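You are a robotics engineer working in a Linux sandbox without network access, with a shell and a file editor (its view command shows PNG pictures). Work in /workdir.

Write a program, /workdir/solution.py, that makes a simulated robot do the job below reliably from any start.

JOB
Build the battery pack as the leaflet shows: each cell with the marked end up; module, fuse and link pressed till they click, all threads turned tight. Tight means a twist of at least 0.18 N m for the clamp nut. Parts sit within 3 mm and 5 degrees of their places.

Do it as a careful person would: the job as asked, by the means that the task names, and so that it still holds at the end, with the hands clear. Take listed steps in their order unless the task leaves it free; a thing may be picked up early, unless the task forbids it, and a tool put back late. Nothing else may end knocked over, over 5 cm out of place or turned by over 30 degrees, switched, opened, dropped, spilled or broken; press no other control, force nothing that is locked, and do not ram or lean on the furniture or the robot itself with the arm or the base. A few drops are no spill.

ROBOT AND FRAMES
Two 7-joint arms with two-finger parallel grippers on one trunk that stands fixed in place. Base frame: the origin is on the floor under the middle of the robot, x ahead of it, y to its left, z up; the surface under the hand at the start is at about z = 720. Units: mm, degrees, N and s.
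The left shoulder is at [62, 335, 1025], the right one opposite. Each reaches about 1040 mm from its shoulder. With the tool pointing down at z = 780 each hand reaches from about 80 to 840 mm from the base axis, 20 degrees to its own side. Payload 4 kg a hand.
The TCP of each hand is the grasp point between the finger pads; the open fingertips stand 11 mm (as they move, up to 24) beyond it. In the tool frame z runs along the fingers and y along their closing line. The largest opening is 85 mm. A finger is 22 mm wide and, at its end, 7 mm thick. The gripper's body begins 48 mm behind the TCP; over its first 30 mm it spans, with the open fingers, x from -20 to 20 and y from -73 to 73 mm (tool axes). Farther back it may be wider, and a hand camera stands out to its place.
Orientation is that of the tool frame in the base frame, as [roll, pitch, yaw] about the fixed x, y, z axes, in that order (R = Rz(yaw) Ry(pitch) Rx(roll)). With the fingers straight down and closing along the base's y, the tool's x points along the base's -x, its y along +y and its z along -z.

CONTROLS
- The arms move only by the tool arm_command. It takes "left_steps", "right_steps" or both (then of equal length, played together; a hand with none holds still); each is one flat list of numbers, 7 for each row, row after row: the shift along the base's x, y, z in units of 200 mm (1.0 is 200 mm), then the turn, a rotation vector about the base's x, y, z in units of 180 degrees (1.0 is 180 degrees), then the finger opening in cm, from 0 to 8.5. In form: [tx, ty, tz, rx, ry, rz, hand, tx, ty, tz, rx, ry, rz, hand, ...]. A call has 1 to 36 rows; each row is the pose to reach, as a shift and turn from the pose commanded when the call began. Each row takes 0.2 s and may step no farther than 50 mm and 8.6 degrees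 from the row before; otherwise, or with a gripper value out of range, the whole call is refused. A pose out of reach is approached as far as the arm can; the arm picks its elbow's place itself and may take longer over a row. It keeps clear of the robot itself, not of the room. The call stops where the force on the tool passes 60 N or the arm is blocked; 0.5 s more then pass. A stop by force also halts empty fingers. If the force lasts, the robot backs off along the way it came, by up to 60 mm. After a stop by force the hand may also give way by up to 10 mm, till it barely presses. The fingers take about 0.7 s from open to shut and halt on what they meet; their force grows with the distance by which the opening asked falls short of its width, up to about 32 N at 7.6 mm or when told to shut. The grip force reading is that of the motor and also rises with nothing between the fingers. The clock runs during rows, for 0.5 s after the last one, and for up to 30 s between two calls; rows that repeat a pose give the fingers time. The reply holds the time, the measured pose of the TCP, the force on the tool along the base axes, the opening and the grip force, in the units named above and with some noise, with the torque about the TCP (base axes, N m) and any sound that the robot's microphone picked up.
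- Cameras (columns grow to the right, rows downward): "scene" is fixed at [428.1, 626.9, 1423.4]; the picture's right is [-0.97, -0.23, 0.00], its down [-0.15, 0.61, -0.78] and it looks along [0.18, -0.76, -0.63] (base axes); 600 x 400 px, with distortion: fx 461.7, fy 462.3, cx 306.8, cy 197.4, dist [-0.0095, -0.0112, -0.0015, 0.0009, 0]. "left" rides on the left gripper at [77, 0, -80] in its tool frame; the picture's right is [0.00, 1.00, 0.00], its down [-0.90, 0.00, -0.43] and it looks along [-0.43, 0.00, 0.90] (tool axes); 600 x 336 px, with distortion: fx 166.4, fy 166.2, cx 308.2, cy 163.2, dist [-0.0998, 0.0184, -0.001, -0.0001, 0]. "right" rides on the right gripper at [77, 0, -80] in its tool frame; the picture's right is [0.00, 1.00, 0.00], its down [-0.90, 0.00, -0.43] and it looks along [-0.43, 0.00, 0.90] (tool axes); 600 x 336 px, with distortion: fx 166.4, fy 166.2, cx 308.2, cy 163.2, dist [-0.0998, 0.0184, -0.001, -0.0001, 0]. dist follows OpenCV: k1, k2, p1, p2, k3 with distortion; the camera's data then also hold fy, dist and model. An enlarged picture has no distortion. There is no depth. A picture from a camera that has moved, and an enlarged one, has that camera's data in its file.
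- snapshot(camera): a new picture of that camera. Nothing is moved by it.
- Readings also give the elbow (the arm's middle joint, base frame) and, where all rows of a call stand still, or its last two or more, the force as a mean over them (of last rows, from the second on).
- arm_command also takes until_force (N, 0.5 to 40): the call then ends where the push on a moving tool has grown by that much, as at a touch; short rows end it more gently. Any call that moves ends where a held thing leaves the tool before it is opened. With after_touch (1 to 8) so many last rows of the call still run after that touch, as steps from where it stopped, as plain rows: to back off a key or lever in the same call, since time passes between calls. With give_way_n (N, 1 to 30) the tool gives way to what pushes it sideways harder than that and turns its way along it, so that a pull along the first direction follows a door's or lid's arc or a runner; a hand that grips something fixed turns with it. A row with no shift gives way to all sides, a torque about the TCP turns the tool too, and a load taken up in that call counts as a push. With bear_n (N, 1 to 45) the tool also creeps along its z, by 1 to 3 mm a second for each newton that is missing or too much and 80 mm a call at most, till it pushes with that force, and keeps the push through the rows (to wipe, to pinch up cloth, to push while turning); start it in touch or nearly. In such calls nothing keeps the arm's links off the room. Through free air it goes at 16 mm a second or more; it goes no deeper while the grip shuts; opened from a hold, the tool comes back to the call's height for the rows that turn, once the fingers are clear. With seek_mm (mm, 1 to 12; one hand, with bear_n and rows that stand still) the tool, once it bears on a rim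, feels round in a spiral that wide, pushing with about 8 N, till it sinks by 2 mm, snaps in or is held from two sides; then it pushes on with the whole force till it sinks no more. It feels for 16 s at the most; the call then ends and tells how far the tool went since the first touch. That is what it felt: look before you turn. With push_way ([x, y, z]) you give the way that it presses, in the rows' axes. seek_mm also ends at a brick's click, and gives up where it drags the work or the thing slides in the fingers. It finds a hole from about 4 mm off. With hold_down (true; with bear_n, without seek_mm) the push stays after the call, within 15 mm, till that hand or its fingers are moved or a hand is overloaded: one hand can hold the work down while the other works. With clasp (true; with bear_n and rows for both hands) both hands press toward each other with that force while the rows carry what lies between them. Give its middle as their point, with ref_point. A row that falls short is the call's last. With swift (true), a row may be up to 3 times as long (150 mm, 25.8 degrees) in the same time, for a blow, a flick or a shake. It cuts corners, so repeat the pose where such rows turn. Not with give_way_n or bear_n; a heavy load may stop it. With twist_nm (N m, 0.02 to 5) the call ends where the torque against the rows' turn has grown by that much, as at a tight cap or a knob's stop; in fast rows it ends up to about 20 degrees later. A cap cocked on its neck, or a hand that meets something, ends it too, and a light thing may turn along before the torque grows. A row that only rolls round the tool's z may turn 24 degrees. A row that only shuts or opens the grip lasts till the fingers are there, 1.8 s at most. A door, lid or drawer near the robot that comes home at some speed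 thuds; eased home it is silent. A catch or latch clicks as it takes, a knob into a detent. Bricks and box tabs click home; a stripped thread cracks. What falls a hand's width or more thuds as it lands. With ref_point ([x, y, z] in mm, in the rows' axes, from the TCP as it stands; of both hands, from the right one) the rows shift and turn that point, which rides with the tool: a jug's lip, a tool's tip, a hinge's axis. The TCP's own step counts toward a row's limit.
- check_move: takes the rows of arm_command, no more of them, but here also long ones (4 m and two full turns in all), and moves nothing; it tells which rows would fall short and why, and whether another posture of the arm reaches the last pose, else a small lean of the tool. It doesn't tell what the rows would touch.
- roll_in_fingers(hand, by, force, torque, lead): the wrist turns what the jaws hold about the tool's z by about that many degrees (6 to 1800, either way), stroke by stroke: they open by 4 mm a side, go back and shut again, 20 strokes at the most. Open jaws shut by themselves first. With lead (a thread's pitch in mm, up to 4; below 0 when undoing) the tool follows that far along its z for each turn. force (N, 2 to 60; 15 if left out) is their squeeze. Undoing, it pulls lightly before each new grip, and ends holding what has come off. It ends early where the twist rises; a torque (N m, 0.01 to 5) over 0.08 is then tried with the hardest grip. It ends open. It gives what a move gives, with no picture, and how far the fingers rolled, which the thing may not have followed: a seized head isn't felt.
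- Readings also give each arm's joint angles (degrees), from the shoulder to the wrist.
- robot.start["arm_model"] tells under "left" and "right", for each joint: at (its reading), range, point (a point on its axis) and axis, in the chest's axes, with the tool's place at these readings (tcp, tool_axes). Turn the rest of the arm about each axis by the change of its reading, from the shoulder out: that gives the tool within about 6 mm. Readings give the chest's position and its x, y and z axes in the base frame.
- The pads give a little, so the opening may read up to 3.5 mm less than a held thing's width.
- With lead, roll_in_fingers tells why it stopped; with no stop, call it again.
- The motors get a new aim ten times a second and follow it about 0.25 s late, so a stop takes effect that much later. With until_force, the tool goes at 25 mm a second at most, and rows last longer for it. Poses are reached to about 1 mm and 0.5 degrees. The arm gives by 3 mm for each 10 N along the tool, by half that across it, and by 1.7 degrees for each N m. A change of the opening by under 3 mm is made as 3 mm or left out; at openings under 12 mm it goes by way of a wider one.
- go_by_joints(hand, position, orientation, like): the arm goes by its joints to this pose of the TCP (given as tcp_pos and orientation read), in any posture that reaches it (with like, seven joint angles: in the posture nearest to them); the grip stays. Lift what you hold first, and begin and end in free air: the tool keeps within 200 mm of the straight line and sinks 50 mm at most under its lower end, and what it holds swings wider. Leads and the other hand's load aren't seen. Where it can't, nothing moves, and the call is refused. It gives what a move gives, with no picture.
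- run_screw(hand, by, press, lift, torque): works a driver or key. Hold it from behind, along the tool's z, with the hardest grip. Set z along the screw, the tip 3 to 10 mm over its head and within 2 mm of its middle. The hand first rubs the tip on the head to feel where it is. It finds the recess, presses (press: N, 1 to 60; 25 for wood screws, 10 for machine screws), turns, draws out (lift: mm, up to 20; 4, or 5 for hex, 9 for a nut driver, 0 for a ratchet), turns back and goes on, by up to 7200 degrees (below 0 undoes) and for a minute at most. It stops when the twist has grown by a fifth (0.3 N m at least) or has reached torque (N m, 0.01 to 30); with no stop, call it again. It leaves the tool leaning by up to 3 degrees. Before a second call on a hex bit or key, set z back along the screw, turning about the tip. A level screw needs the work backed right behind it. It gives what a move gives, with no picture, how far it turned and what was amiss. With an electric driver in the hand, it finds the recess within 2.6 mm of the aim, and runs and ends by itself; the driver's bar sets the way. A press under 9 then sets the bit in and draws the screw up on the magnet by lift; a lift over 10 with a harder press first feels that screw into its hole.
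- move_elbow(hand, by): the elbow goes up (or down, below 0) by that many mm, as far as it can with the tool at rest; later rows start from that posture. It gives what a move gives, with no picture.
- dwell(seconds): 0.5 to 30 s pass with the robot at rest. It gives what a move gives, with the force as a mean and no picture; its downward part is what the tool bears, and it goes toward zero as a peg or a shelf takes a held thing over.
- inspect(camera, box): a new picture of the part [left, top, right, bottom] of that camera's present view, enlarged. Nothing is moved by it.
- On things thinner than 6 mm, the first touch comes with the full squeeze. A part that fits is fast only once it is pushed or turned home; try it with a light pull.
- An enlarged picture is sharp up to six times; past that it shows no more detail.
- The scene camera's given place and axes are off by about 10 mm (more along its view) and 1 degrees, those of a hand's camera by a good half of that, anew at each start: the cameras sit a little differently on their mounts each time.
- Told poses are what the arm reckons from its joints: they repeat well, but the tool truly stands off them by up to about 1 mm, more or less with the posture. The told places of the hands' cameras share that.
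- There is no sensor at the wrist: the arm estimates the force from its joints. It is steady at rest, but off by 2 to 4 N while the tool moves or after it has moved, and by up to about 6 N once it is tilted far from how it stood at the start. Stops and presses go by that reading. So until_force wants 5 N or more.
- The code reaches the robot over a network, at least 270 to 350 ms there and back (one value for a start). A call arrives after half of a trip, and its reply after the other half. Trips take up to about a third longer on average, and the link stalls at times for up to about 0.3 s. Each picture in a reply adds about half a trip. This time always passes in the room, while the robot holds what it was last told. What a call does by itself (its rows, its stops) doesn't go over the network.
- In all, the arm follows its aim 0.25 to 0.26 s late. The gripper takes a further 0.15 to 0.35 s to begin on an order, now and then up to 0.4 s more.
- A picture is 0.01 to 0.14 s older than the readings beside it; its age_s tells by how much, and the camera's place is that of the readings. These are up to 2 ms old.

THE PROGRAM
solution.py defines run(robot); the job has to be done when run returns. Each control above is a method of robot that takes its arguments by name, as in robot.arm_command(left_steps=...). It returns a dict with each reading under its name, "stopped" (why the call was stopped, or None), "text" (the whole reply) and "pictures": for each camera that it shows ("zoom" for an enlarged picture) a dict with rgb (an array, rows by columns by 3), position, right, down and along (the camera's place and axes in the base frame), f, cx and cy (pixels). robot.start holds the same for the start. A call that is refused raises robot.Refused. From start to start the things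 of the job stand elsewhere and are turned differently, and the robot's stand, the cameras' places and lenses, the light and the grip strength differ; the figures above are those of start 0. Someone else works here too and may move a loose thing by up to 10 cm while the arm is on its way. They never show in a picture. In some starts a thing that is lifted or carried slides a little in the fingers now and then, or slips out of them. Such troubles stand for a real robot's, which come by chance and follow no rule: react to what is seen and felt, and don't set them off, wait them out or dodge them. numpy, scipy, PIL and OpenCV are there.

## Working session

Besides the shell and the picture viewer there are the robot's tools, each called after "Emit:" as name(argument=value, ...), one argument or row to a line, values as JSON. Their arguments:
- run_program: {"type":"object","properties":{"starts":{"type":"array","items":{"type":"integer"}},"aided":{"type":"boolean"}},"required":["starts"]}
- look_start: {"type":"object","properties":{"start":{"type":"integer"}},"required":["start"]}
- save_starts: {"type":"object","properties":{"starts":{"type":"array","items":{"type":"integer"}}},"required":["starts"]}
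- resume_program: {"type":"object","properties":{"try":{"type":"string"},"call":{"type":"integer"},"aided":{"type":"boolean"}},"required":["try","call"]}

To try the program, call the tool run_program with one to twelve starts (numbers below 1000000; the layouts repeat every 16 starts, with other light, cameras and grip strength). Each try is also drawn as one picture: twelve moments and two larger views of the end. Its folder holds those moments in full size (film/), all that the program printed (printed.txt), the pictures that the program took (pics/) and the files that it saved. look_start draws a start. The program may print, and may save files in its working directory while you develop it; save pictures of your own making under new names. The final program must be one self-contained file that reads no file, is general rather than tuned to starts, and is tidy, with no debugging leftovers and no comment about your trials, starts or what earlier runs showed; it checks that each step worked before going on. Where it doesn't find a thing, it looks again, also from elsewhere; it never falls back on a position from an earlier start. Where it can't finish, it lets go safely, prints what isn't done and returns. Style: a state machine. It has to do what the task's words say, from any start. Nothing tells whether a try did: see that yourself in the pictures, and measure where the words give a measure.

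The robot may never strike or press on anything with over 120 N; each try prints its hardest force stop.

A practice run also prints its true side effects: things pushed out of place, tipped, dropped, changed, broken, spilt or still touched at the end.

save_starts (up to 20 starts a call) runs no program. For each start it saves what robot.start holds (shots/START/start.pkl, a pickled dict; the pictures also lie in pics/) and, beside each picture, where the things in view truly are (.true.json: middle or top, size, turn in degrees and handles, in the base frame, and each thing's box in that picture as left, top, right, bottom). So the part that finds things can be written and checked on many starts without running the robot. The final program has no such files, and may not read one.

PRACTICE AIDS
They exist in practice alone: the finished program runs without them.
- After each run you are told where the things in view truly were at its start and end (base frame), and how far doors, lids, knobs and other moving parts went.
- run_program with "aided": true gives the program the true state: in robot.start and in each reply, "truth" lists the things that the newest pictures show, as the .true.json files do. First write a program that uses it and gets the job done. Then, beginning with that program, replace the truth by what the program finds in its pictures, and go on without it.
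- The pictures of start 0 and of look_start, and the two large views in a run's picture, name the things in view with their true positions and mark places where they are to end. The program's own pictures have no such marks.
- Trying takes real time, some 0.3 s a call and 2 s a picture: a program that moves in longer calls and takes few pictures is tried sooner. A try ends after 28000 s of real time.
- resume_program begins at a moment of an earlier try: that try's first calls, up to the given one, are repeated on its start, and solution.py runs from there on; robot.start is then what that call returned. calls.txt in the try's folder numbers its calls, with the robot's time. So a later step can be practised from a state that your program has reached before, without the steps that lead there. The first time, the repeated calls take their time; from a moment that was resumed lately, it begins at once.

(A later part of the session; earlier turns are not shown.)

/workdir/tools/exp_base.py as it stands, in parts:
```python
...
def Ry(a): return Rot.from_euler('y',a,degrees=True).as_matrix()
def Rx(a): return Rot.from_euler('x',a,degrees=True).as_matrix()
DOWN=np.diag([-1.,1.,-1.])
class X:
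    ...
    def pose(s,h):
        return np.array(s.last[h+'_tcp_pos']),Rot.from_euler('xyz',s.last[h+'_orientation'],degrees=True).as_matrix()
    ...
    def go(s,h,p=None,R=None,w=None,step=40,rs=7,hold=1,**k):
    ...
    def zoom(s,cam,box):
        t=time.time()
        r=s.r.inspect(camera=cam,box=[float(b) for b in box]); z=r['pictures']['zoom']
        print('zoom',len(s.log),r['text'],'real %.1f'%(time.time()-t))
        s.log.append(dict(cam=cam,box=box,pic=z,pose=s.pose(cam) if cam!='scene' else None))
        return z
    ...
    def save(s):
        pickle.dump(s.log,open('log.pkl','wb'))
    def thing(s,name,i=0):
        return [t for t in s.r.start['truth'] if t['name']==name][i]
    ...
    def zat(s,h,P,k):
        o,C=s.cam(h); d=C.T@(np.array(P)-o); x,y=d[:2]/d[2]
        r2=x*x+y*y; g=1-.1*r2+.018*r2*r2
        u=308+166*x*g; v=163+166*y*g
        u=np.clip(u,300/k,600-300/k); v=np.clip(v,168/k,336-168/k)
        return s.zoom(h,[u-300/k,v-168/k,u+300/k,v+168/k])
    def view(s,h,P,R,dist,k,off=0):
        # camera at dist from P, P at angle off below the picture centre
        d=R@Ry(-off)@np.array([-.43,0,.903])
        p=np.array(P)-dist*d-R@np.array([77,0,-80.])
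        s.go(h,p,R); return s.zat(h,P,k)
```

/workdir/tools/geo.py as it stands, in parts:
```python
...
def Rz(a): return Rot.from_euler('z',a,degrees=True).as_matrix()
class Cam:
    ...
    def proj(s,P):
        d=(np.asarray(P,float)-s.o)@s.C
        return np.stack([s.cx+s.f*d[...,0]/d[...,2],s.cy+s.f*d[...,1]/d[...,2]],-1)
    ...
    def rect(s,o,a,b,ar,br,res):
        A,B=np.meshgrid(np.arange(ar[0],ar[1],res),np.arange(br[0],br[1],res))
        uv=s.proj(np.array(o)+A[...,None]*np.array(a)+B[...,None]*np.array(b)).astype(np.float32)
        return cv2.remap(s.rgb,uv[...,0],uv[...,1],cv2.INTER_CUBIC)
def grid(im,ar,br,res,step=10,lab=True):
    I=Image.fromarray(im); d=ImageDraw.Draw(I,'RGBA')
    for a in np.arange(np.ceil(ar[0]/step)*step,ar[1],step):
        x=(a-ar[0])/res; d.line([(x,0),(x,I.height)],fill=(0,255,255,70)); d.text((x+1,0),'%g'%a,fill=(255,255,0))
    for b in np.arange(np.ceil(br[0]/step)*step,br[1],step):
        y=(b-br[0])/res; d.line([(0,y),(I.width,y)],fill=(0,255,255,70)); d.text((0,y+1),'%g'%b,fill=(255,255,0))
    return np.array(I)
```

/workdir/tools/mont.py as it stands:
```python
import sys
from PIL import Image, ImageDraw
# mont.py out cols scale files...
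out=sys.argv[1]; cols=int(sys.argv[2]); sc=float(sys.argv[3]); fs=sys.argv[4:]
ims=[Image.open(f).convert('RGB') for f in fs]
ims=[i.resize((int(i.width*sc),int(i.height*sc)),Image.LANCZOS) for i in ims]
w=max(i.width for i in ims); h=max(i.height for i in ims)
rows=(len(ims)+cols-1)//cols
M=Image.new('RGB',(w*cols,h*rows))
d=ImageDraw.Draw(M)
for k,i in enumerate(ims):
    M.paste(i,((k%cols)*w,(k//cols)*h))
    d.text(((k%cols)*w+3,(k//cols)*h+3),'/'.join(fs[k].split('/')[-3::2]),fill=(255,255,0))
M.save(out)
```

View /workdir/v/a.png

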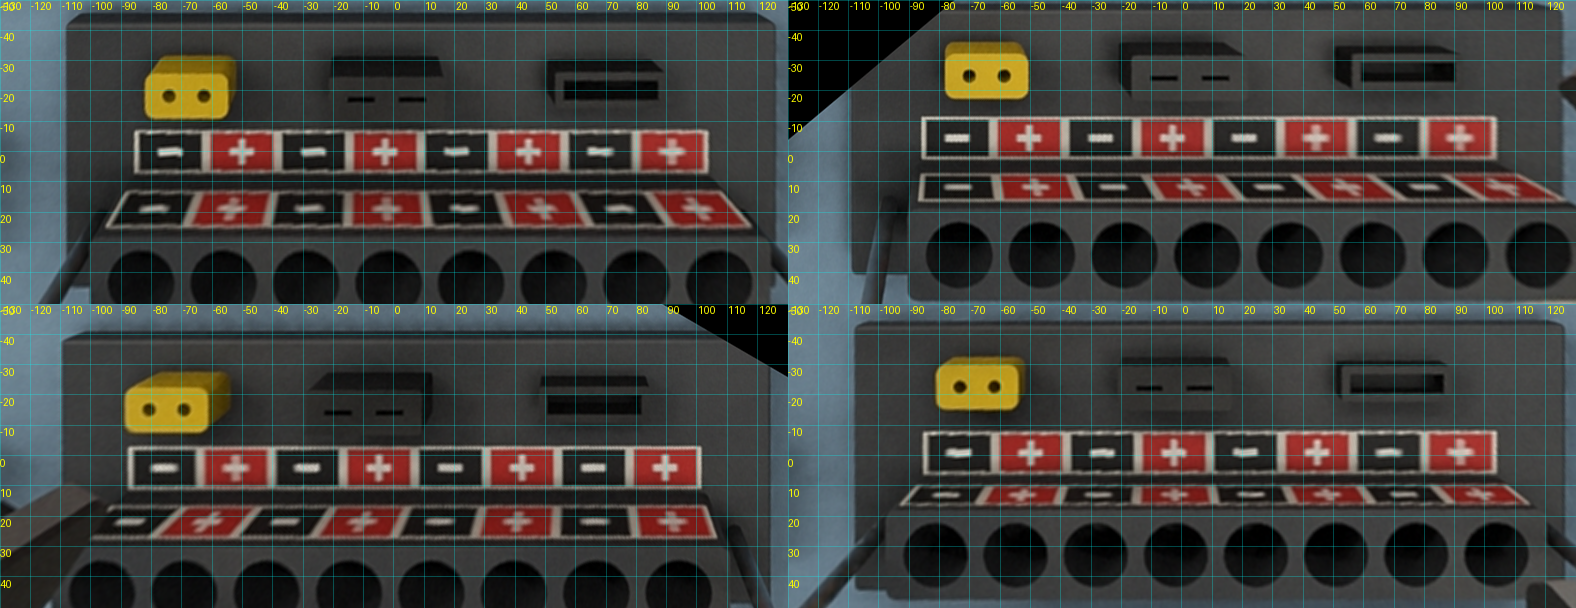

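```bash
cd /workdir; cat > /tmp/a.py <<'E'
import sys; sys.path.insert(0,'tools')
from geo import *
np.set_printoptions(precision=2,suppress=True,linewidth=150)
L=pickle.load(open('runs/004_start0/log.pkl','rb'))[:9]+pickle.load(open('runs/003_start0/log.pkl','rb'))[:7]
def tmpl(plus,res):
    a,b=np.meshgrid(np.arange(-13,13.001,res),np.arange(-7,7.001,res))
    t=(abs(a)<4)&(abs(b)<1)
    if plus: t|=(abs(a)<1)&(abs(b)<4.3)
    t|=(abs(a)>10.7)|(abs(b)>6.2)
    return cv2.GaussianBlur(t.astype(np.float32),(0,0),.5/res)
def find(c,P,a,b,plus,rng,res=.25):
    im=c.rect(P,a,b,(-13-rng,13.001+rng),(-7-rng,7.001+rng),res).min(2).astype(np.float32)
    m=cv2.matchTemplate(im,tmpl(plus,res),cv2.TM_CCOEFF_NORMED)
    j,i=np.unravel_index(m.argmax(),m.shape)
    if not(0<i<m.shape[1]-1 and 0<j<m.shape[0]-1) or m.max()<.6: return None
    di=.5*(m[j,i-1]-m[j,i+1])/(m[j,i-1]-2*m[j,i]+m[j,i+1]); dj=.5*(m[j-1,i]-m[j+1,i])/(m[j-1,i]-2*m[j,i]+m[j+1,i])
    return c.proj(P+a*((i+di)*res-rng)+b*((j+dj)*res-rng))
x=np.r_[np.zeros(6),0, 727,-100,728,-5, 24, 9,12]
for it,rng in enumerate((10,6,3,2)):
    def pts(x):
        R=Rz(x[10]); o=x[7:10]
        return [o+R@[0,(k-3.5)*x[11],0] for k in range(8)]+[o+R@[x[12],(k-3.5)*x[11],x[13]] for k in range(8)]
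    obs=[]; R=Rz(x[10]); P=pts(x)
    for n,l in enumerate(L):
        c=Cam(l['pic'],x[:7])
        for k in range(8 if it==0 else 16):
            u=find(c,P[k],R[:,1],R[:,0] if k<8 else R[:,2],k%2,rng)
            if u is not None: obs.append((n,k,u))
    def res(x):
        P=pts(x); cs=[Cam(l['pic'],x[:7]) for l in L]
        return np.concatenate([(cs[n].proj(P[k])-u)/cs[n].f*np.linalg.norm(P[k]-cs[n].o) for n,k,u in obs]+[[(x[12]-9)*.01,(x[13]-12)*.01]])
    s=least_squares(res,x,loss='soft_l1',f_scale=.3); x=s.x
    print(len(obs),x,np.std(s.fun))
r=s.fun[:-2].reshape(-1,2); nn=np.array([o[0] for o in obs])
for n in range(len(L)): print(n,(nn==n).sum(),r[nn==n].mean(0),r[nn==n].std(0), L[n]['pic']['age_s'])
np.save('/tmp/x.npy',x)
E
python3 /tmp/a.py
```

```text
84 [ -7.88  -0.78  -7.95  -0.13   0.14  -0.24   0.   725.4  -98.32 730.7   -4.68  23.99   9.    12.  ] 0.14531781588601814
216 [ -7.84  -0.55  -8.19  -0.11   0.1   -0.26   0.   725.46 -98.38 730.87  -4.66  23.97   8.11  13.8 ] 0.15123561847400438
216 [ -7.84  -0.55  -8.17  -0.11   0.1   -0.26   0.   725.46 -98.38 730.86  -4.66  23.98   8.11  13.81] 0.15115602505365575
216 [ -7.84  -0.55  -8.17  -0.11   0.1   -0.26   0.   725.46 -98.38 730.86  -4.66  23.98   8.11  13.81] 0.15114181649519956
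0 16 [0.18 0.05] [0.1  0.02] 0.047
1 16 [ 0.01 -0.07] [0.1  0.12] 0.049
2 16 [0.01 0.07] [0.09 0.05] 0.047
3 15 [0.13 0.09] [0.14 0.02] 0.026
4 16 [-0.23 -0.08] [0.09 0.02] 0.043
5 16 [-0.07  0.06] [0.09 0.04] 0.043
6 16 [-0.17 -0.15] [0.08 0.05] 0.028
7 16 [-0.04 -0.07] [0.07 0.16] 0.037
8 16 [0.11 0.11] [0.12 0.02] 0.022
9 16 [ 0.18 -0.01] [0.09 0.01] 0.043
10 7 [ 0.06 -0.16] [0.08 0.01] 0.038
11 16 [0.3  0.06] [0.1  0.02] 0.029
12 12 [-0.14  0.  ] [0.09 0.02] 0.036
13 6 [-0.24 -0.13] [0.07 0.02] 0.038
14 12 [-0.15  0.03] [0.07 0.01] 0.043
15 4 [-0.32 -0.07] [0.05 0.  ] 0.048
```

```bash
cd /workdir; cat > /tmp/a.py <<'E'
import sys; sys.path.insert(0,'tools')
from geo import *
np.set_printoptions(precision=2,suppress=True,linewidth=150)
L=pickle.load(open('runs/004_start0/log.pkl','rb'))[:9]+pickle.load(open('runs/003_start0/log.pkl','rb'))[:7]
x=np.load('/tmp/x.npy'); R=Rz(x[10]); o=x[7:10]
cs=[Cam(l['pic'],x[:7]) for l in L]
def sweep(name,X,Y,hx,hy,zs,views=None):
    best=None
    for z in zs:
        ims=[]
        for c in cs:
            uv=c.proj(o+R@[X,Y,z])
            if not(25<uv[0]<575 and 20<uv[1]<310): continue
            im=c.rect(o+[0,0,z],R[:,1],R[:,0],(Y-hy,Y+hy),(X-hx,X+hx),.1).astype(np.float32).mean(2)
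            im=np.log(im+10); im=cv2.GaussianBlur(im,(0,0),3)-cv2.GaussianBlur(im,(0,0),10); ims.append(im/ (im.std()+1e-6))
        s=np.mean(ims,0).std()
        if best is None or s>best[0]: best=(s,z)
    z=best[1]; print(name,best)
    ar=(Y-20,Y+20); br=(X-15,X+15)
    ims=[c.rect(o+[0,0,z],R[:,1],R[:,0],ar,br,.08) for c in cs if 40<c.proj(o+R@[X,Y,z])[0]<560 and 30<c.proj(o+R@[X,Y,z])[1]<300]
    m=np.median(ims,0); m=(255*(m/255)**.6).astype(np.uint8)
    return grid(m,ar,br,.08,5)
out=[sweep('link',-22,-72,5,10,np.arange(5,20,.2)),sweep('fuse',-22,-8,3,14,np.arange(5,20,.2)),sweep('mod',-22,62,5,18,np.arange(2,20,.2)),
 sweep('hole',21,-12,11,22,np.arange(15,35,.2)),sweep('hole8',21,84,11,11,np.arange(15,35,.2)),sweep('corner',-43,-115,7,9,np.arange(-5,5,.2))]
Image.fromarray(np.vstack([np.hstack(out[:3]),np.hstack(out[3:])])).save('v/a.png')
ims=[]
for i in (0,3,7,8):
    ar=(-128,-88); br=(-15,95)
    ims.append(grid(cs[i].rect(o+R@[21,0,0],R[:,1],R[:,2],ar,br,.15),ar,br,.15,5)[::1])
for i in (4,12):
    ar=(-128,-88)
    ims.append(grid(cs[i].rect(o+R@[21,0,0],R[:,1],R[:,2],ar,br,.15),ar,br,.15,5)[::1])
Image.fromarray(np.hstack(ims)).save('v/b.png')
E
python3 /tmp/a.py
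```

```text
link (np.float32(0.95837605), np.float64(10.800000000000004))
fuse (np.float32(0.9764244), np.float64(12.600000000000007))
mod (np.float32(0.8762952), np.float64(7.600000000000005))
hole (np.float32(0.9125997), np.float64(23.999999999999968))
hole8 (np.float32(0.87201065), np.float64(23.999999999999968))
corner (np.float32(0.72354895), np.float64(-2.1999999999999975))
```

View /workdir/v/a.png

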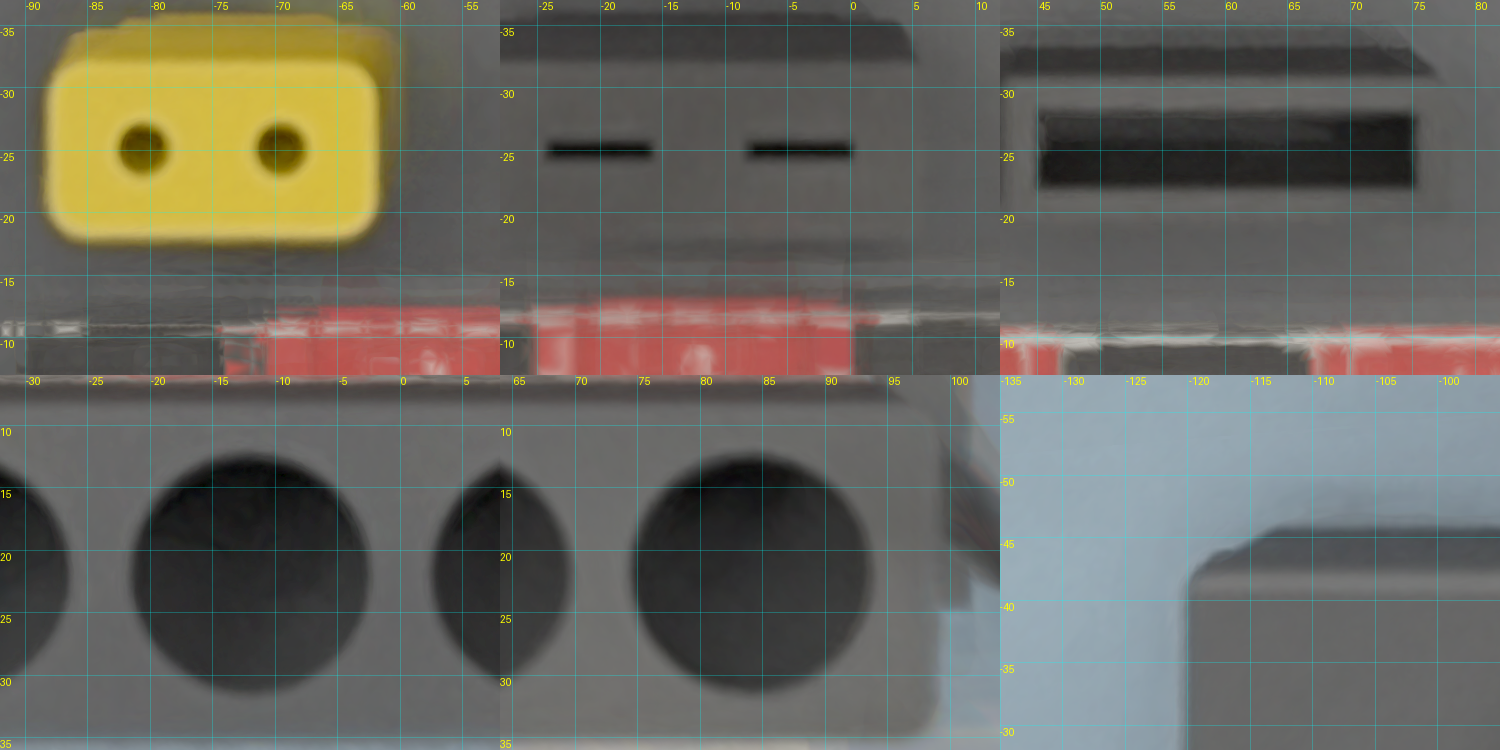

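View /workdir/v/b.png

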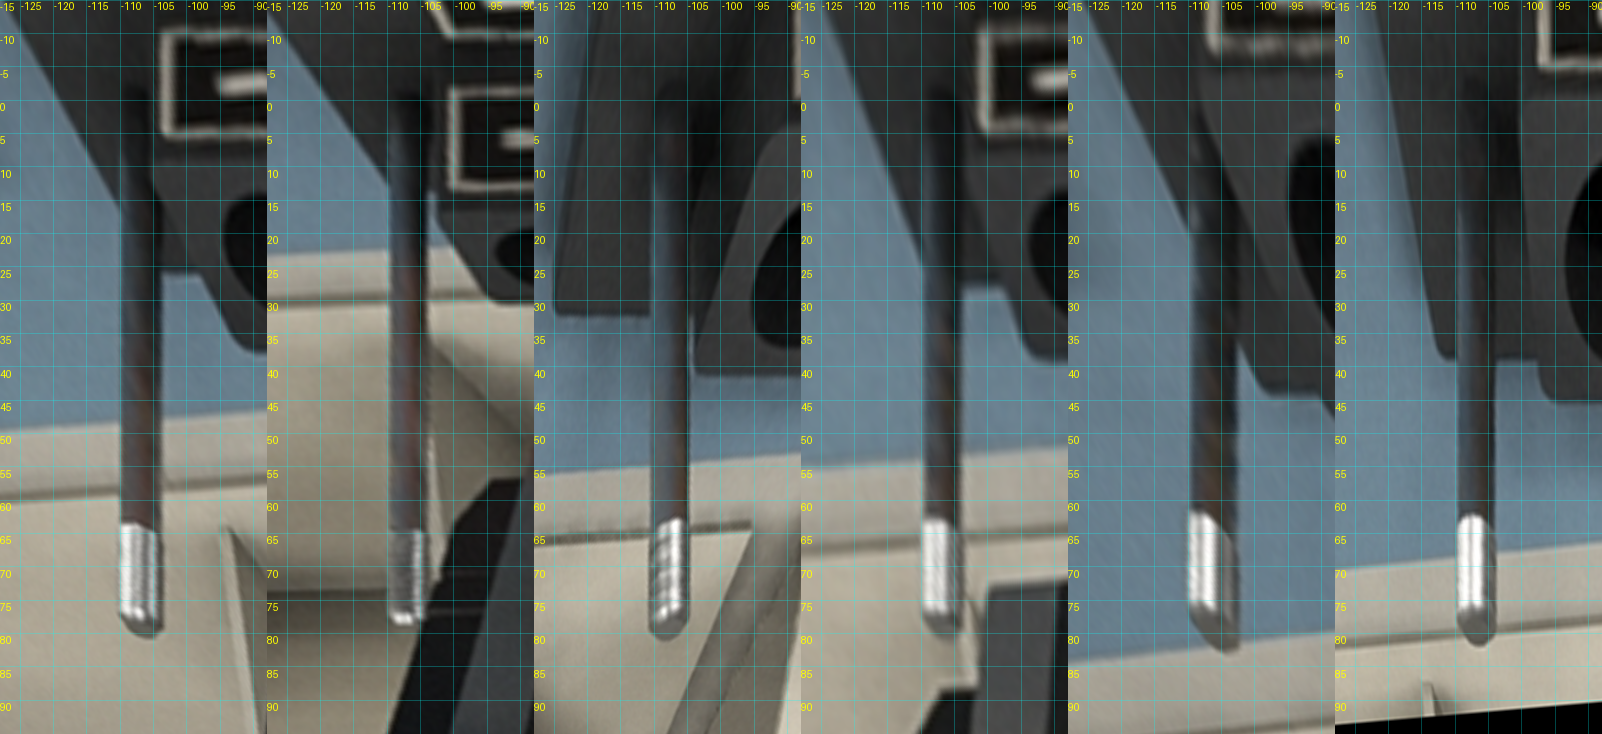

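```bash
cd /workdir
cat > /tmp/e.py <<'E'
def run(robot):
    x=X(robot)
    h='left'
    p0,R0=x.pose(h); cmd=p0.copy()
    def mv(d,hold=0,**k):
        nonlocal cmd
        d=np.array(d,float); n=max(1,int(np.ceil(np.linalg.norm(d)/40)))
        rows=[]
        for i in list(range(1,n+1))+[n]*hold: rows+=list(d*i/n/200)+[0,0,0,x.w[h]]
        r=robot.arm_command(left_steps=[float(v) for v in rows],**k); cmd=cmd+d; x.last=r
        print('mv',d,'err',np.round(np.array(r['left_tcp_pos'])-cmd,1),r['left_orientation'],r['left_force'],r['time_s'],r['stopped'])
    def dw():
        r=robot.dwell(seconds=.5); x.last=r
        print('   dw err',np.round(np.array(r['left_tcp_pos'])-cmd,1),r['left_orientation'],r['left_force'],r['time_s'])
    mv([100,-100,-150]); dw(); dw(); dw()
    mv([100,0,0],1); dw(); dw()
    mv([0,0,-50],1); dw()
    for i in range(4): mv([.3,0,0])
    for i in range(4): mv([0,.3,0])
    for i in range(3): mv([0,0,-.3])
    mv([0,0,-5]);dw()
    mv([0,0,50])
    c=np.array(x.thing('pack cradle')['centre'])
    R=Ry(0)@Rx(-12)@Rz(90)@DOWN
    p=np.array([c[0]+20,c[1],752])
    print(robot.check_move(left_steps=x.rows(h,p,R,step=100,rs=30))['text'])
    x.go(h,p+[0,0,110],R,w=45)
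    x.go(h,p+[0,0,8],R)
    x.go(h,w=0,hold=3)
    x.zat(h,p,2); x.zoom('scene',[240,150,400,257])
    r=x.go(h,p+[-60,0,8],R,step=5); print(r['text'])
    x.go(h,w=45,hold=3)
    x.go(h,p+[-60,0,110],R)
    x.save()
E
cat tools/exp_base.py /tmp/e.py > solution.py
```

```text
(no output)
```

Emit:
run_program(
  starts=[13],
  aided=true,
)

```text
start 13: the program ran to its end; ended at 48 s after 32 calls; force stops 0; side effects: none; picture: runs/005_start13/film.png
truly, at the start (base frame, mm): pack cradle middle [742.0, 93.0, 765.0], turned -90.0 degrees; pack cell middle [659.0, 439.0, 758.0], turned -89.0 degrees; pack cell middle [782.0, 401.0, 752.0], turned 174.0 degrees; pack cell middle [660.0, 393.0, 758.0], turned -89.0 degrees; pack cell middle [710.0, 394.0, 758.0], turned -89.0 degrees; pack cell middle [661.0, 347.0, 758.0], turned -89.0 degrees; pack cell middle [711.0, 348.0, 758.0], turned -89.0 degrees; pack cell middle [667.0, 239.0, 752.0], turned 62.0 degrees; pack cell middle [777.0, 315.0, 752.0], turned 16.0 degrees; cell clamp middle [612.0, 101.0, 726.0], turned -95.0 degrees; contact strip middle [573.0, 352.0, 728.0], turned 72.0 degrees; clamp nut middle [565.0, -216.0, 727.0], turned -169.0 degrees; clamp nut middle [625.0, -108.0, 727.0], turned 26.0 degrees; guard module middle [567.0, 24.0, 729.0], turned 32.0 degrees; pack fuse middle [757.0, -320.0, 724.0], turned -57.0 degrees; arming link middle [639.0, -202.0, 726.0], turned -153.0 degrees
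truly, at the end (base frame, mm): pack cradle middle [682.0, 93.0, 765.0], turned -90.0 degrees; pack cell middle [659.0, 439.0, 758.0], turned -89.0 degrees; pack cell middle [782.0, 401.0, 752.0], turned 174.0 degrees; pack cell middle [660.0, 393.0, 758.0], turned -89.0 degrees; pack cell middle [710.0, 394.0, 758.0], turned -89.0 degrees; pack cell middle [661.0, 347.0, 758.0], turned -89.0 degrees; pack cell middle [711.0, 348.0, 758.0], turned -89.0 degrees; pack cell middle [667.0, 239.0, 752.0], turned 62.0 degrees; pack cell middle [777.0, 315.0, 752.0], turned 16.0 degrees; cell clamp middle [612.0, 101.0, 726.0], turned -95.0 degrees; contact strip middle [573.0, 352.0, 728.0], turned 72.0 degrees; clamp nut middle [565.0, -216.0, 727.0], turned -169.0 degrees; clamp nut middle [625.0, -108.0, 727.0], turned 26.0 degrees; guard module middle [567.0, 24.0, 729.0], turned 32.0 degrees; pack fuse middle [757.0, -320.0, 724.0], turned -57.0 degrees; arming link middle [639.0, -202.0, 726.0], turned -153.0 degrees
0.1 -0.1] [180.0, 0.1, 179.9] [1.7, 0.1, 0.8] 17.8 None
mv [0.3 0.  0. ] err [ 0.3  0.1 -0.1] [180.0, 0.1, 179.9] [1.4, 0.5, 0.4] 18.8 None
mv [0.  0.3 0. ] err [ 0.2 -0.1 -0.1] [180.0, 0.1, 179.9] [1.4, 0.5, 0.5] 19.9 None
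mv [0.  0.3 0. ] err [ 0.2 -0.4 -0.1] [180.0, 0.1, 179.9] [1.4, 0.6, 0.4] 20.9 None
mv [0.  0.3 0. ] err [-0.5 -0.   0.2] [180.0, 0.1, 179.9] [1.5, 0.9, 1.0] 21.9 None
mv [0.  0.3 0. ] err [-0.5 -0.4  0.2] [180.0, 0.1, 179.9] [1.5, 0.9, 1.0] 23.0 None
mv [ 0.   0.  -0.3] err [ 0.3  0.1 -0. ] [180.0, 0.1, 179.9] [1.2, 1.1, 1.0] 24.1 None
mv [ 0.   0.  -0.3] err [ 0.   0.3 -0.7] [180.0, 0.1, 179.9] [1.1, 1.0, 0.9] 25.1 None
mv [ 0.   0.  -0.3] err [ 0.1  0.3 -0.4] [180.0, 0.1, 179.9] [1.0, 0.9, 0.9] 26.2 None
mv [ 0.  0. -5.] err [-0.1  0.2 -0.3] [180.0, 0.1, 179.9] [0.8, 1.0, 0.5] 27.2 None
   dw err [0.  0.2 0.1] [180.0, 0.1, 179.9] [0.8, 1.1, 0.7] 28.6
mv [ 0.  0. 50.] err [ 0.  -0.6 -0.8] [180.0, 0.1, 179.9] [0.8, -0.1, 0.3] 29.8 None
every row is in reach
go left [762.  93. 862.] err [-1.2  0.8  0.7] rot 0.1 F [0.8, -0.4, 0.5] w 45.3 None t 34.0 [] real 2.2
go left [762.  93. 760.] err [ 1.  -0.1 -0.9] rot 0.1 F [0.3, 0.6, -0.5] w 45.3 None t 35.6 [] real 1.2
go left [763.   92.9 759.1] err [-0.2 -0.1  0.5] rot 0.0 F [-0.3, 0.2, -0.3] w 26.9 None t 37.7 [] real 1.7
zoom 0 1.74 times; it has an f, cx and cy of its own real 0.8
zoom 1 3.70 times; it has an f, cx and cy of its own real 0.9
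go left [702.  93. 760.] err [0.5 0.3 0.7] rot 0.1 F [0.1, 0.9, -0.8] w 27.1 None t 43.1 [] real 4.9
time_s: 43.1
left_tcp_pos: [702.5, 93.3, 760.7]
left_orientation: [179.9, -12.1, -90.0]
left_force: [0.1, 0.9, -0.8]
left_wrist_torque: [-0.01, 0.12, -0.16]
left_width: 27.1
left_grasp_force: 39.6
left_joint angles: [11.2, 65.9, -10.2, 50.2, -2.7, 61.1, 76.2]
left_elbow: [438.1, 261.1, 1196.9]
right_tcp_pos: [447.4, -107.3, 1032.3]
right_orientation: [-180.0, 0.0, 179.9]
right_force: [-1.7, -0.3, 0.4]
right_wrist_torque: [0.05, -0.15, 0.09]
right_width: 85.1
right_grasp_force: 0.0
right_joint angles: [7.6, 23.2, -33.0, 83.9, 12.7, 76.6, 138.5]
right_elbow: [221.9, -315.0, 1413.0]
left joints allow a turn about the tool's z of: [110.0, -270.0]
chest position: [0.2, 0.0, 1024.9]
chest axes: [[1.0, 0.0, -0.0001], [0.0, 1.0, 0.0], [0.0001, 0.0, 1.0]]
go left [702.5  93.3 760.7] err [ 0.   0.  -0.1] rot 0.0 F [0.7, 0.4, 0.1] w 45.5 None t 45.9 [] real 2.1
go left [702.  93. 862.] err [ 0.  -0.7  0.2] rot 0.1 F [0.4, 1.3, 0.7] w 45.5 None t 47.6 [] real 1.0
```

```bash
cd /workdir; d=$(ls -d runs/* | tail -1); cat $d/printed.txt | cut -c1-200|grep -v ^right; z=($d/pics/*zoom.png); python3 tools/mont.py v/a.png 2 1 ${z[@]}
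```

```text
mv [ 100. -100. -150.] err [0.2 0.2 0.7] [180.0, 0.1, 179.9] [1.0, -0.5, 0.3] 2.6 None
   dw err [0.2 0.3 0.6] [180.0, 0.1, 179.9] [1.0, -0.5, 0.3] 4.0
   dw err [0.2 0.3 0.6] [180.0, 0.1, 179.9] [1.1, -0.5, 0.4] 5.3
   dw err [0.2 0.3 0.6] [180.0, 0.1, 179.9] [1.0, -0.4, 0.3] 6.7
mv [100.   0.   0.] err [ 0.4  0.2 -0.1] [180.0, 0.1, 179.9] [0.9, -1.3, 0.1] 9.1 None
   dw err [ 0.5  0.1 -0.1] [180.0, 0.1, 179.9] [0.9, -1.2, 0.1] 10.4
   dw err [ 0.5  0.1 -0.1] [180.0, 0.1, 179.9] [0.9, -1.3, 0.1] 11.8
mv [  0.   0. -50.] err [ 0.2  0.3 -0.1] [180.0, 0.1, 179.9] [1.8, 0.1, 0.8] 13.3 None
   dw err [ 0.1  0.1 -0.1] [180.0, 0.1, 179.9] [1.8, 0.1, 0.9] 14.6
mv [0.3 0.  0. ] err [-0.2  0.1 -0.1] [180.0, 0.1, 179.9] [1.8, 0.0, 0.9] 15.7 None
mv [0.3 0.  0. ] err [-0.5  0.1 -0.1] [180.0, 0.1, 179.9] [1.8, 0.1, 0.9] 16.7 None
mv [0.3 0.  0. ] err [-0.8  0.1 -0.1] [180.0, 0.1, 179.9] [1.7, 0.1, 0.8] 17.8 None
mv [0.3 0.  0. ] err [ 0.3  0.1 -0.1] [180.0, 0.1, 179.9] [1.4, 0.5, 0.4] 18.8 None
mv [0.  0.3 0. ] err [ 0.2 -0.1 -0.1] [180.0, 0.1, 179.9] [1.4, 0.5, 0.5] 19.9 None
mv [0.  0.3 0. ] err [ 0.2 -0.4 -0.1] [180.0, 0.1, 179.9] [1.4, 0.6, 0.4] 20.9 None
mv [0.  0.3 0. ] err [-0.5 -0.   0.2] [180.0, 0.1, 179.9] [1.5, 0.9, 1.0] 21.9 None
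mv [0.  0.3 0. ] err [-0.5 -0.4  0.2] [180.0, 0.1, 179.9] [1.5, 0.9, 1.0] 23.0 None
mv [ 0.   0.  -0.3] err [ 0.3  0.1 -0. ] [180.0, 0.1, 179.9] [1.2, 1.1, 1.0] 24.1 None
mv [ 0.   0.  -0.3] err [ 0.   0.3 -0.7] [180.0, 0.1, 179.9] [1.1, 1.0, 0.9] 25.1 None
mv [ 0.   0.  -0.3] err [ 0.1  0.3 -0.4] [180.0, 0.1, 179.9] [1.0, 0.9, 0.9] 26.2 None
mv [ 0.  0. -5.] err [-0.1  0.2 -0.3] [180.0, 0.1, 179.9] [0.8, 1.0, 0.5] 27.2 None
   dw err [0.  0.2 0.1] [180.0, 0.1, 179.9] [0.8, 1.1, 0.7] 28.6
mv [ 0.  0. 50.] err [ 0.  -0.6 -0.8] [180.0, 0.1, 179.9] [0.8, -0.1, 0.3] 29.8 None
every row is in reach
go left [762.  93. 862.] err [-1.2  0.8  0.7] rot 0.1 F [0.8, -0.4, 0.5] w 45.3 None t 34.0 [] real 2.2
go left [762.  93. 760.] err [ 1.  -0.1 -0.9] rot 0.1 F [0.3, 0.6, -0.5] w 45.3 None t 35.6 [] real 1.2
go left [763.   92.9 759.1] err [-0.2 -0.1  0.5] rot 0.0 F [-0.3, 0.2, -0.3] w 26.9 None t 37.7 [] real 1.7
zoom 0 1.74 times; it has an f, cx and cy of its own real 0.8
zoom 1 3.70 times; it has an f, cx and cy of its own real 0.9
go left [702.  93. 760.] err [0.5 0.3 0.7] rot 0.1 F [0.1, 0.9, -0.8] w 27.1 None t 43.1 [] real 4.9
time_s: 43.1
left_tcp_pos: [702.5, 93.3, 760.7]
left_orientation: [179.9, -12.1, -90.0]
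left_force: [0.1, 0.9, -0.8]
left_wrist_torque: [-0.01, 0.12, -0.16]
left_width: 27.1
left_grasp_force: 39.6
left_joint angles: [11.2, 65.9, -10.2, 50.2, -2.7, 61.1, 76.2]
left_elbow: [438.1, 261.1, 1196.9]
left joints allow a turn about the tool's z of: [110.0, -270.0]
chest position: [0.2, 0.0, 1024.9]
chest axes: [[1.0, 0.0, -0.0001], [0.0, 1.0, 0.0], [0.0001, 0.0, 1.0]]
go left [702.5  93.3 760.7] err [ 0.   0.  -0.1] rot 0.0 F [0.7, 0.4, 0.1] w 45.5 None t 45.9 [] real 2.1
go left [702.  93. 862.] err [ 0.  -0.7  0.2] rot 0.1 F [0.4, 1.3, 0.7] w 45.5 None t 47.6 [] real 1.0
```

View /workdir/v/a.png

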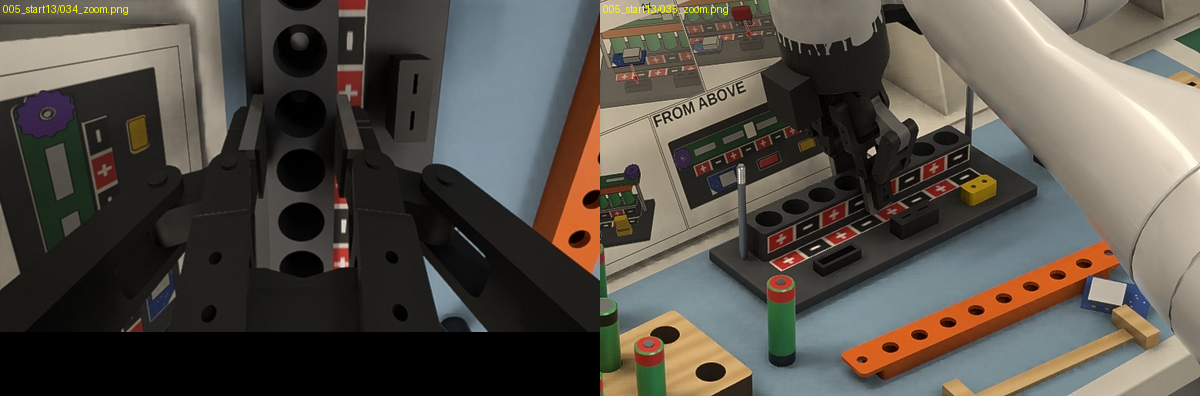

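```bash
cd /workdir
cat > /tmp/e.py <<'E'
def run(robot):
    x=X(robot)
    x.go('left',[450,350,1050],DOWN)
    for n,i in (('cell clamp',0),('contact strip',0),('clamp nut',0),('guard module',0),('pack fuse',0),('arming link',0)):
        t=np.array(x.thing(n,i)['centre'])
        big=n[:2] in('ce','co')
        for yaw,tilt,roll in ((-10,15,0),(-10,-25,0),(-70,-5,0),(-130,0,0),(-10,0,-25)):
            if n=='guard module' and yaw==-130: continue
            x.view('right',t,Rx(roll)@Rz(yaw)@Ry(tilt)@DOWN,200 if big else 170,2.2 if big else 6)
            x.log[-1]['name']=n
        x.go('right',t+[-30,0,200],Rz(-10)@DOWN)
    x.go('right',[500,-300,1000],Rz(-10)@DOWN)
    x.save()
E
cat tools/exp_base.py /tmp/e.py > solution.py
```

```text
(no output)
```

Emit:
run_program(
  starts=[0],
  aided=true,
)

```text
start 0: the program ran to its end; ended at 120 s after 66 calls; force stops 0; side effects: none; picture: runs/006_start0/film.png
truly, at the start (base frame, mm): pack cradle middle [727.0, -100.0, 765.0], turned -95.0 degrees; pack cell middle [618.0, 236.0, 752.0], turned 120.0 degrees; pack cell middle [771.0, 178.0, 752.0], turned -130.0 degrees; pack cell middle [546.0, 215.0, 752.0], turned -146.0 degrees; pack cell middle [715.0, 173.0, 758.0], turned -90.0 degrees; pack cell middle [613.0, 99.0, 752.0], turned 98.0 degrees; pack cell middle [715.0, 127.0, 758.0], turned -90.0 degrees; pack cell middle [588.0, 152.0, 752.0], turned -79.0 degrees; pack cell middle [772.0, 80.0, 752.0], turned 18.0 degrees; cell clamp middle [635.0, -100.0, 726.0], turned -90.0 degrees; contact strip middle [593.0, -80.0, 733.0], turned 90.0 degrees; clamp nut middle [545.0, -262.0, 727.0], turned -126.0 degrees; clamp nut middle [649.0, -423.0, 727.0], turned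 -107.0 degrees; guard module middle [774.0, -475.0, 729.0], turned 175.0 degrees; pack fuse middle [648.0, -316.0, 724.0], turned 73.0 degrees; arming link middle [578.0, -448.0, 726.0], turned 50.0 degrees
truly, at the end (base frame, mm): pack cradle middle [727.0, -100.0, 765.0], turned -95.0 degrees; pack cell middle [618.0, 236.0, 752.0], turned 120.0 degrees; pack cell middle [771.0, 178.0, 752.0], turned -130.0 degrees; pack cell middle [546.0, 215.0, 752.0], turned -146.0 degrees; pack cell middle [715.0, 173.0, 758.0], turned -90.0 degrees; pack cell middle [613.0, 99.0, 752.0], turned 98.0 degrees; pack cell middle [715.0, 127.0, 758.0], turned -90.0 degrees; pack cell middle [588.0, 152.0, 752.0], turned -79.0 degrees; pack cell middle [772.0, 80.0, 752.0], turned 18.0 degrees; cell clamp middle [635.0, -100.0, 726.0], turned -90.0 degrees; contact strip middle [593.0, -80.0, 733.0], turned 90.0 degrees; clamp nut middle [545.0, -262.0, 727.0], turned -126.0 degrees; clamp nut middle [649.0, -423.0, 727.0], turned -107.0 degrees; guard module middle [774.0, -475.0, 729.0], turned 175.0 degrees; pack fuse middle [648.0, -316.0, 724.0], turned 73.0 degrees; arming link middle [578.0, -448.0, 726.0], turned 50.0 degrees
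err [-0.   0.2 -0.6] rot 0.5 F [-0.5, 0.0, -1.2] w 85.2 None t 71.2 [] real 1.8
zoom 17 5.85 times; it has an f, cx and cy of its own real 0.7
go right [ 777.8 -444.5  795.9] err [-0.1 -0.3 -0. ] rot 0.1 F [-0.6, 0.7, -1.3] w 85.2 None t 74.9 [] real 2.0
zoom 18 5.85 times; it has an f, cx and cy of its own real 0.6
go right [ 744. -475.  929.] err [ 0.1 -0.5  0.7] rot 0.3 F [0.9, -1.7, -2.3] w 85.2 None t 79.1 [] real 2.5
go right [ 670.4 -320.   794. ] err [ 0.2  0.9 -0.3] rot 0.4 F [-0.3, 0.3, -2.1] w 85.2 None t 81.4 [] real 1.6
zoom 19 5.85 times; it has an f, cx and cy of its own real 0.5
go right [ 620.9 -311.2  792.3] err [-0.5  0.  -0.7] rot 0.2 F [0.6, -1.5, -0.2] w 85.2 None t 84.2 [] real 1.5
zoom 20 5.85 times; it has an f, cx and cy of its own real 0.7
go right [ 647.1 -313.6  797.6] err [0.6 0.  0.3] rot 0.2 F [-0.6, -1.4, -2.0] w 85.2 None t 87.5 [] real 1.8
zoom 21 5.85 times; it has an f, cx and cy of its own real 0.6
go right [ 645.5 -319.   797.5] err [ 0.2 -0.3  0.5] rot 0.2 F [1.2, -0.4, -1.4] w 85.2 None t 90.8 [] real 1.9
zoom 22 5.83 times; it has an f, cx and cy of its own real 0.7
go right [ 651.8 -285.5  790.9] err [ 0.4 -0.4 -0.4] rot 0.2 F [1.3, -0.1, -1.7] w 85.2 None t 96.0 [] real 3.1
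zoom 23 5.85 times; it has an f, cx and cy of its own real 0.7
go right [ 618. -316.  924.] err [-1.   0.4  0.2] rot 0.4 F [-0.1, -1.1, 0.0] w 85.2 None t 98.5 [] real 1.3
go right [ 600.4 -452.   796. ] err [ 0.3 -0.1 -0.1] rot 0.3 F [1.2, 0.9, -3.0] w 85.2 None t 100.5 [] real 1.2
zoom 24 5.85 times; it has an f, cx and cy of its own real 0.5
go right [ 550.9 -443.2  794.3] err [ 0.4  0.1 -0.2] rot 0.1 F [0.0, -2.8, 0.0] w 85.2 None t 103.2 [] real 1.4
zoom 25 5.85 times; it has an f, cx and cy of its own real 0.7
go right [ 577.1 -445.6  799.6] err [ 0.2  0.2 -0.1] rot 0.1 F [0.1, 0.0, -1.5] w 85.2 None t 106.5 [] real 1.8
zoom 26 5.85 times; it has an f, cx and cy of its own real 0.6
go right [ 575.5 -451.   799.5] err [-0.3 -0.5  0.3] rot 0.1 F [-0.1, -1.1, -2.1] w 85.2 None t 109.9 [] real 1.8
zoom 27 5.85 times; it has an f, cx and cy of its own real 0.7
go right [ 581.8 -417.5  792.9] err [0.1 0.5 0.4] rot 0.3 F [-1.8, 0.6, -2.3] w 85.2 None t 115.0 [] real 2.8
zoom 28 5.85 times; it has an f, cx and cy of its own real 0.5
go right [ 548. -448.  926.] err [-0.7 -0.2  0.1] rot 0.2 F [1.2, -1.3, -1.2] w 85.2 None t 117.3 [] real 1.2
go right [ 500 -300 1000] err [-0.2  0.4 -0.3] rot 0.3 F [1.2, -1.3, 0.2] w 85.2 None t 119.3 [] real 1.4
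```

```bash
cd /workdir; cat > /tmp/a.py <<'E'
import sys,glob; sys.path.insert(0,'tools')
from geo import *
np.set_printoptions(precision=2,suppress=True,linewidth=150)
L=pickle.load(open(glob.glob('runs/006*/log.pkl')[0],'rb'))
x=np.load('/tmp/x.npy')
def cams(n): return [Cam(l['pic'],x[:7]) for l in L if l['name']==n]
def frame(c,yaw,tilt=0): return np.array(c,float),Rz(yaw)@Rot.from_euler('x',tilt,degrees=True).as_matrix()
def sweep(n,F,a,b,ha,hb,zs,ar,br,res,step=5):
    o,R=F; cs=cams(n); best=None
    for z in zs:
        ims=[]
        for c in cs:
            im=c.rect(o+z*R[:,2],R[:,0],R[:,1],(a-ha,a+ha),(b-hb,b+hb),.1).astype(np.float32)
            if im.min(axis=2).min()==0 and (im.max(axis=2)==0).mean()>.05: continue
            im=np.log(im+10); im=cv2.GaussianBlur(im,(0,0),2)-cv2.GaussianBlur(im,(0,0),7); ims.append(im/ (im.std()+1e-6))
        s=np.mean(ims,0).std()
        if best is None or s>best[0]: best=(s,z)
    z=best[1]; print(n,a,b,np.round(best,2))
    m=np.median([c.rect(o+z*R[:,2],R[:,0],R[:,1],ar,br,res) for c in cs],0); m=(255*(m/255)**.7).astype(np.uint8)
    return grid(m,ar,br,res,step)
if __name__=='__main__':
  A=((-20,20),(-20,20),.08)
  out=[sweep('clamp nut',frame([545,-262,720],0),0,0,14,14,np.arange(10,20,.2),*A),
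   sweep('pack fuse',frame([648,-316,720],73),0,-8,17,9,np.arange(5,14,.2),*A),
   sweep('pack fuse',frame([648,-316,720],73),0,12,14,5,np.arange(2,8,.2),*A),
   sweep('arming link',frame([578,-448,720],50),0,12,10,5,np.arange(2,10,.2),*A)]
  B=((-30,30),(-15,15),.09)
  o2=[sweep('guard module',frame([774,-475,720],175),-19,-8,6,6,np.arange(4,14,.2),*B),sweep('guard module',frame([774,-475,720],175),0,0,14,10,np.arange(14,22,.2),*B),
   sweep('cell clamp',frame([635,-100,720],90),100,0,20,12,np.arange(9,18,.2),(70,130),(-15,15),.09)]
  a=np.hstack(out); b=np.hstack(o2); w=min(a.shape[1],b.shape[1])
  Image.fromarray(np.vstack([a[:,:w],b[:,:w]])).save('v/a.png')
E
cp /tmp/a.py tools/meas.py; cp /tmp/x.npy tools/x0_right.npy; python3 /tmp/a.py;  z=(runs/006*/pics/*zoom.png); python3 tools/mont.py v/b.png 5 .62 ${z[@]}
```

```text
clamp nut 0 0 [ 0.67 13.6 ]
pack fuse 0 -8 [0.73 6.8 ]
pack fuse 0 12 [0.6 3.8]
arming link 0 12 [0.73 5.6 ]
guard module -19 -8 [0.86 7.6 ]
guard module 0 0 [ 0.75 16.4 ]
cell clamp 100 0 [ 0.75 11.8 ]
```

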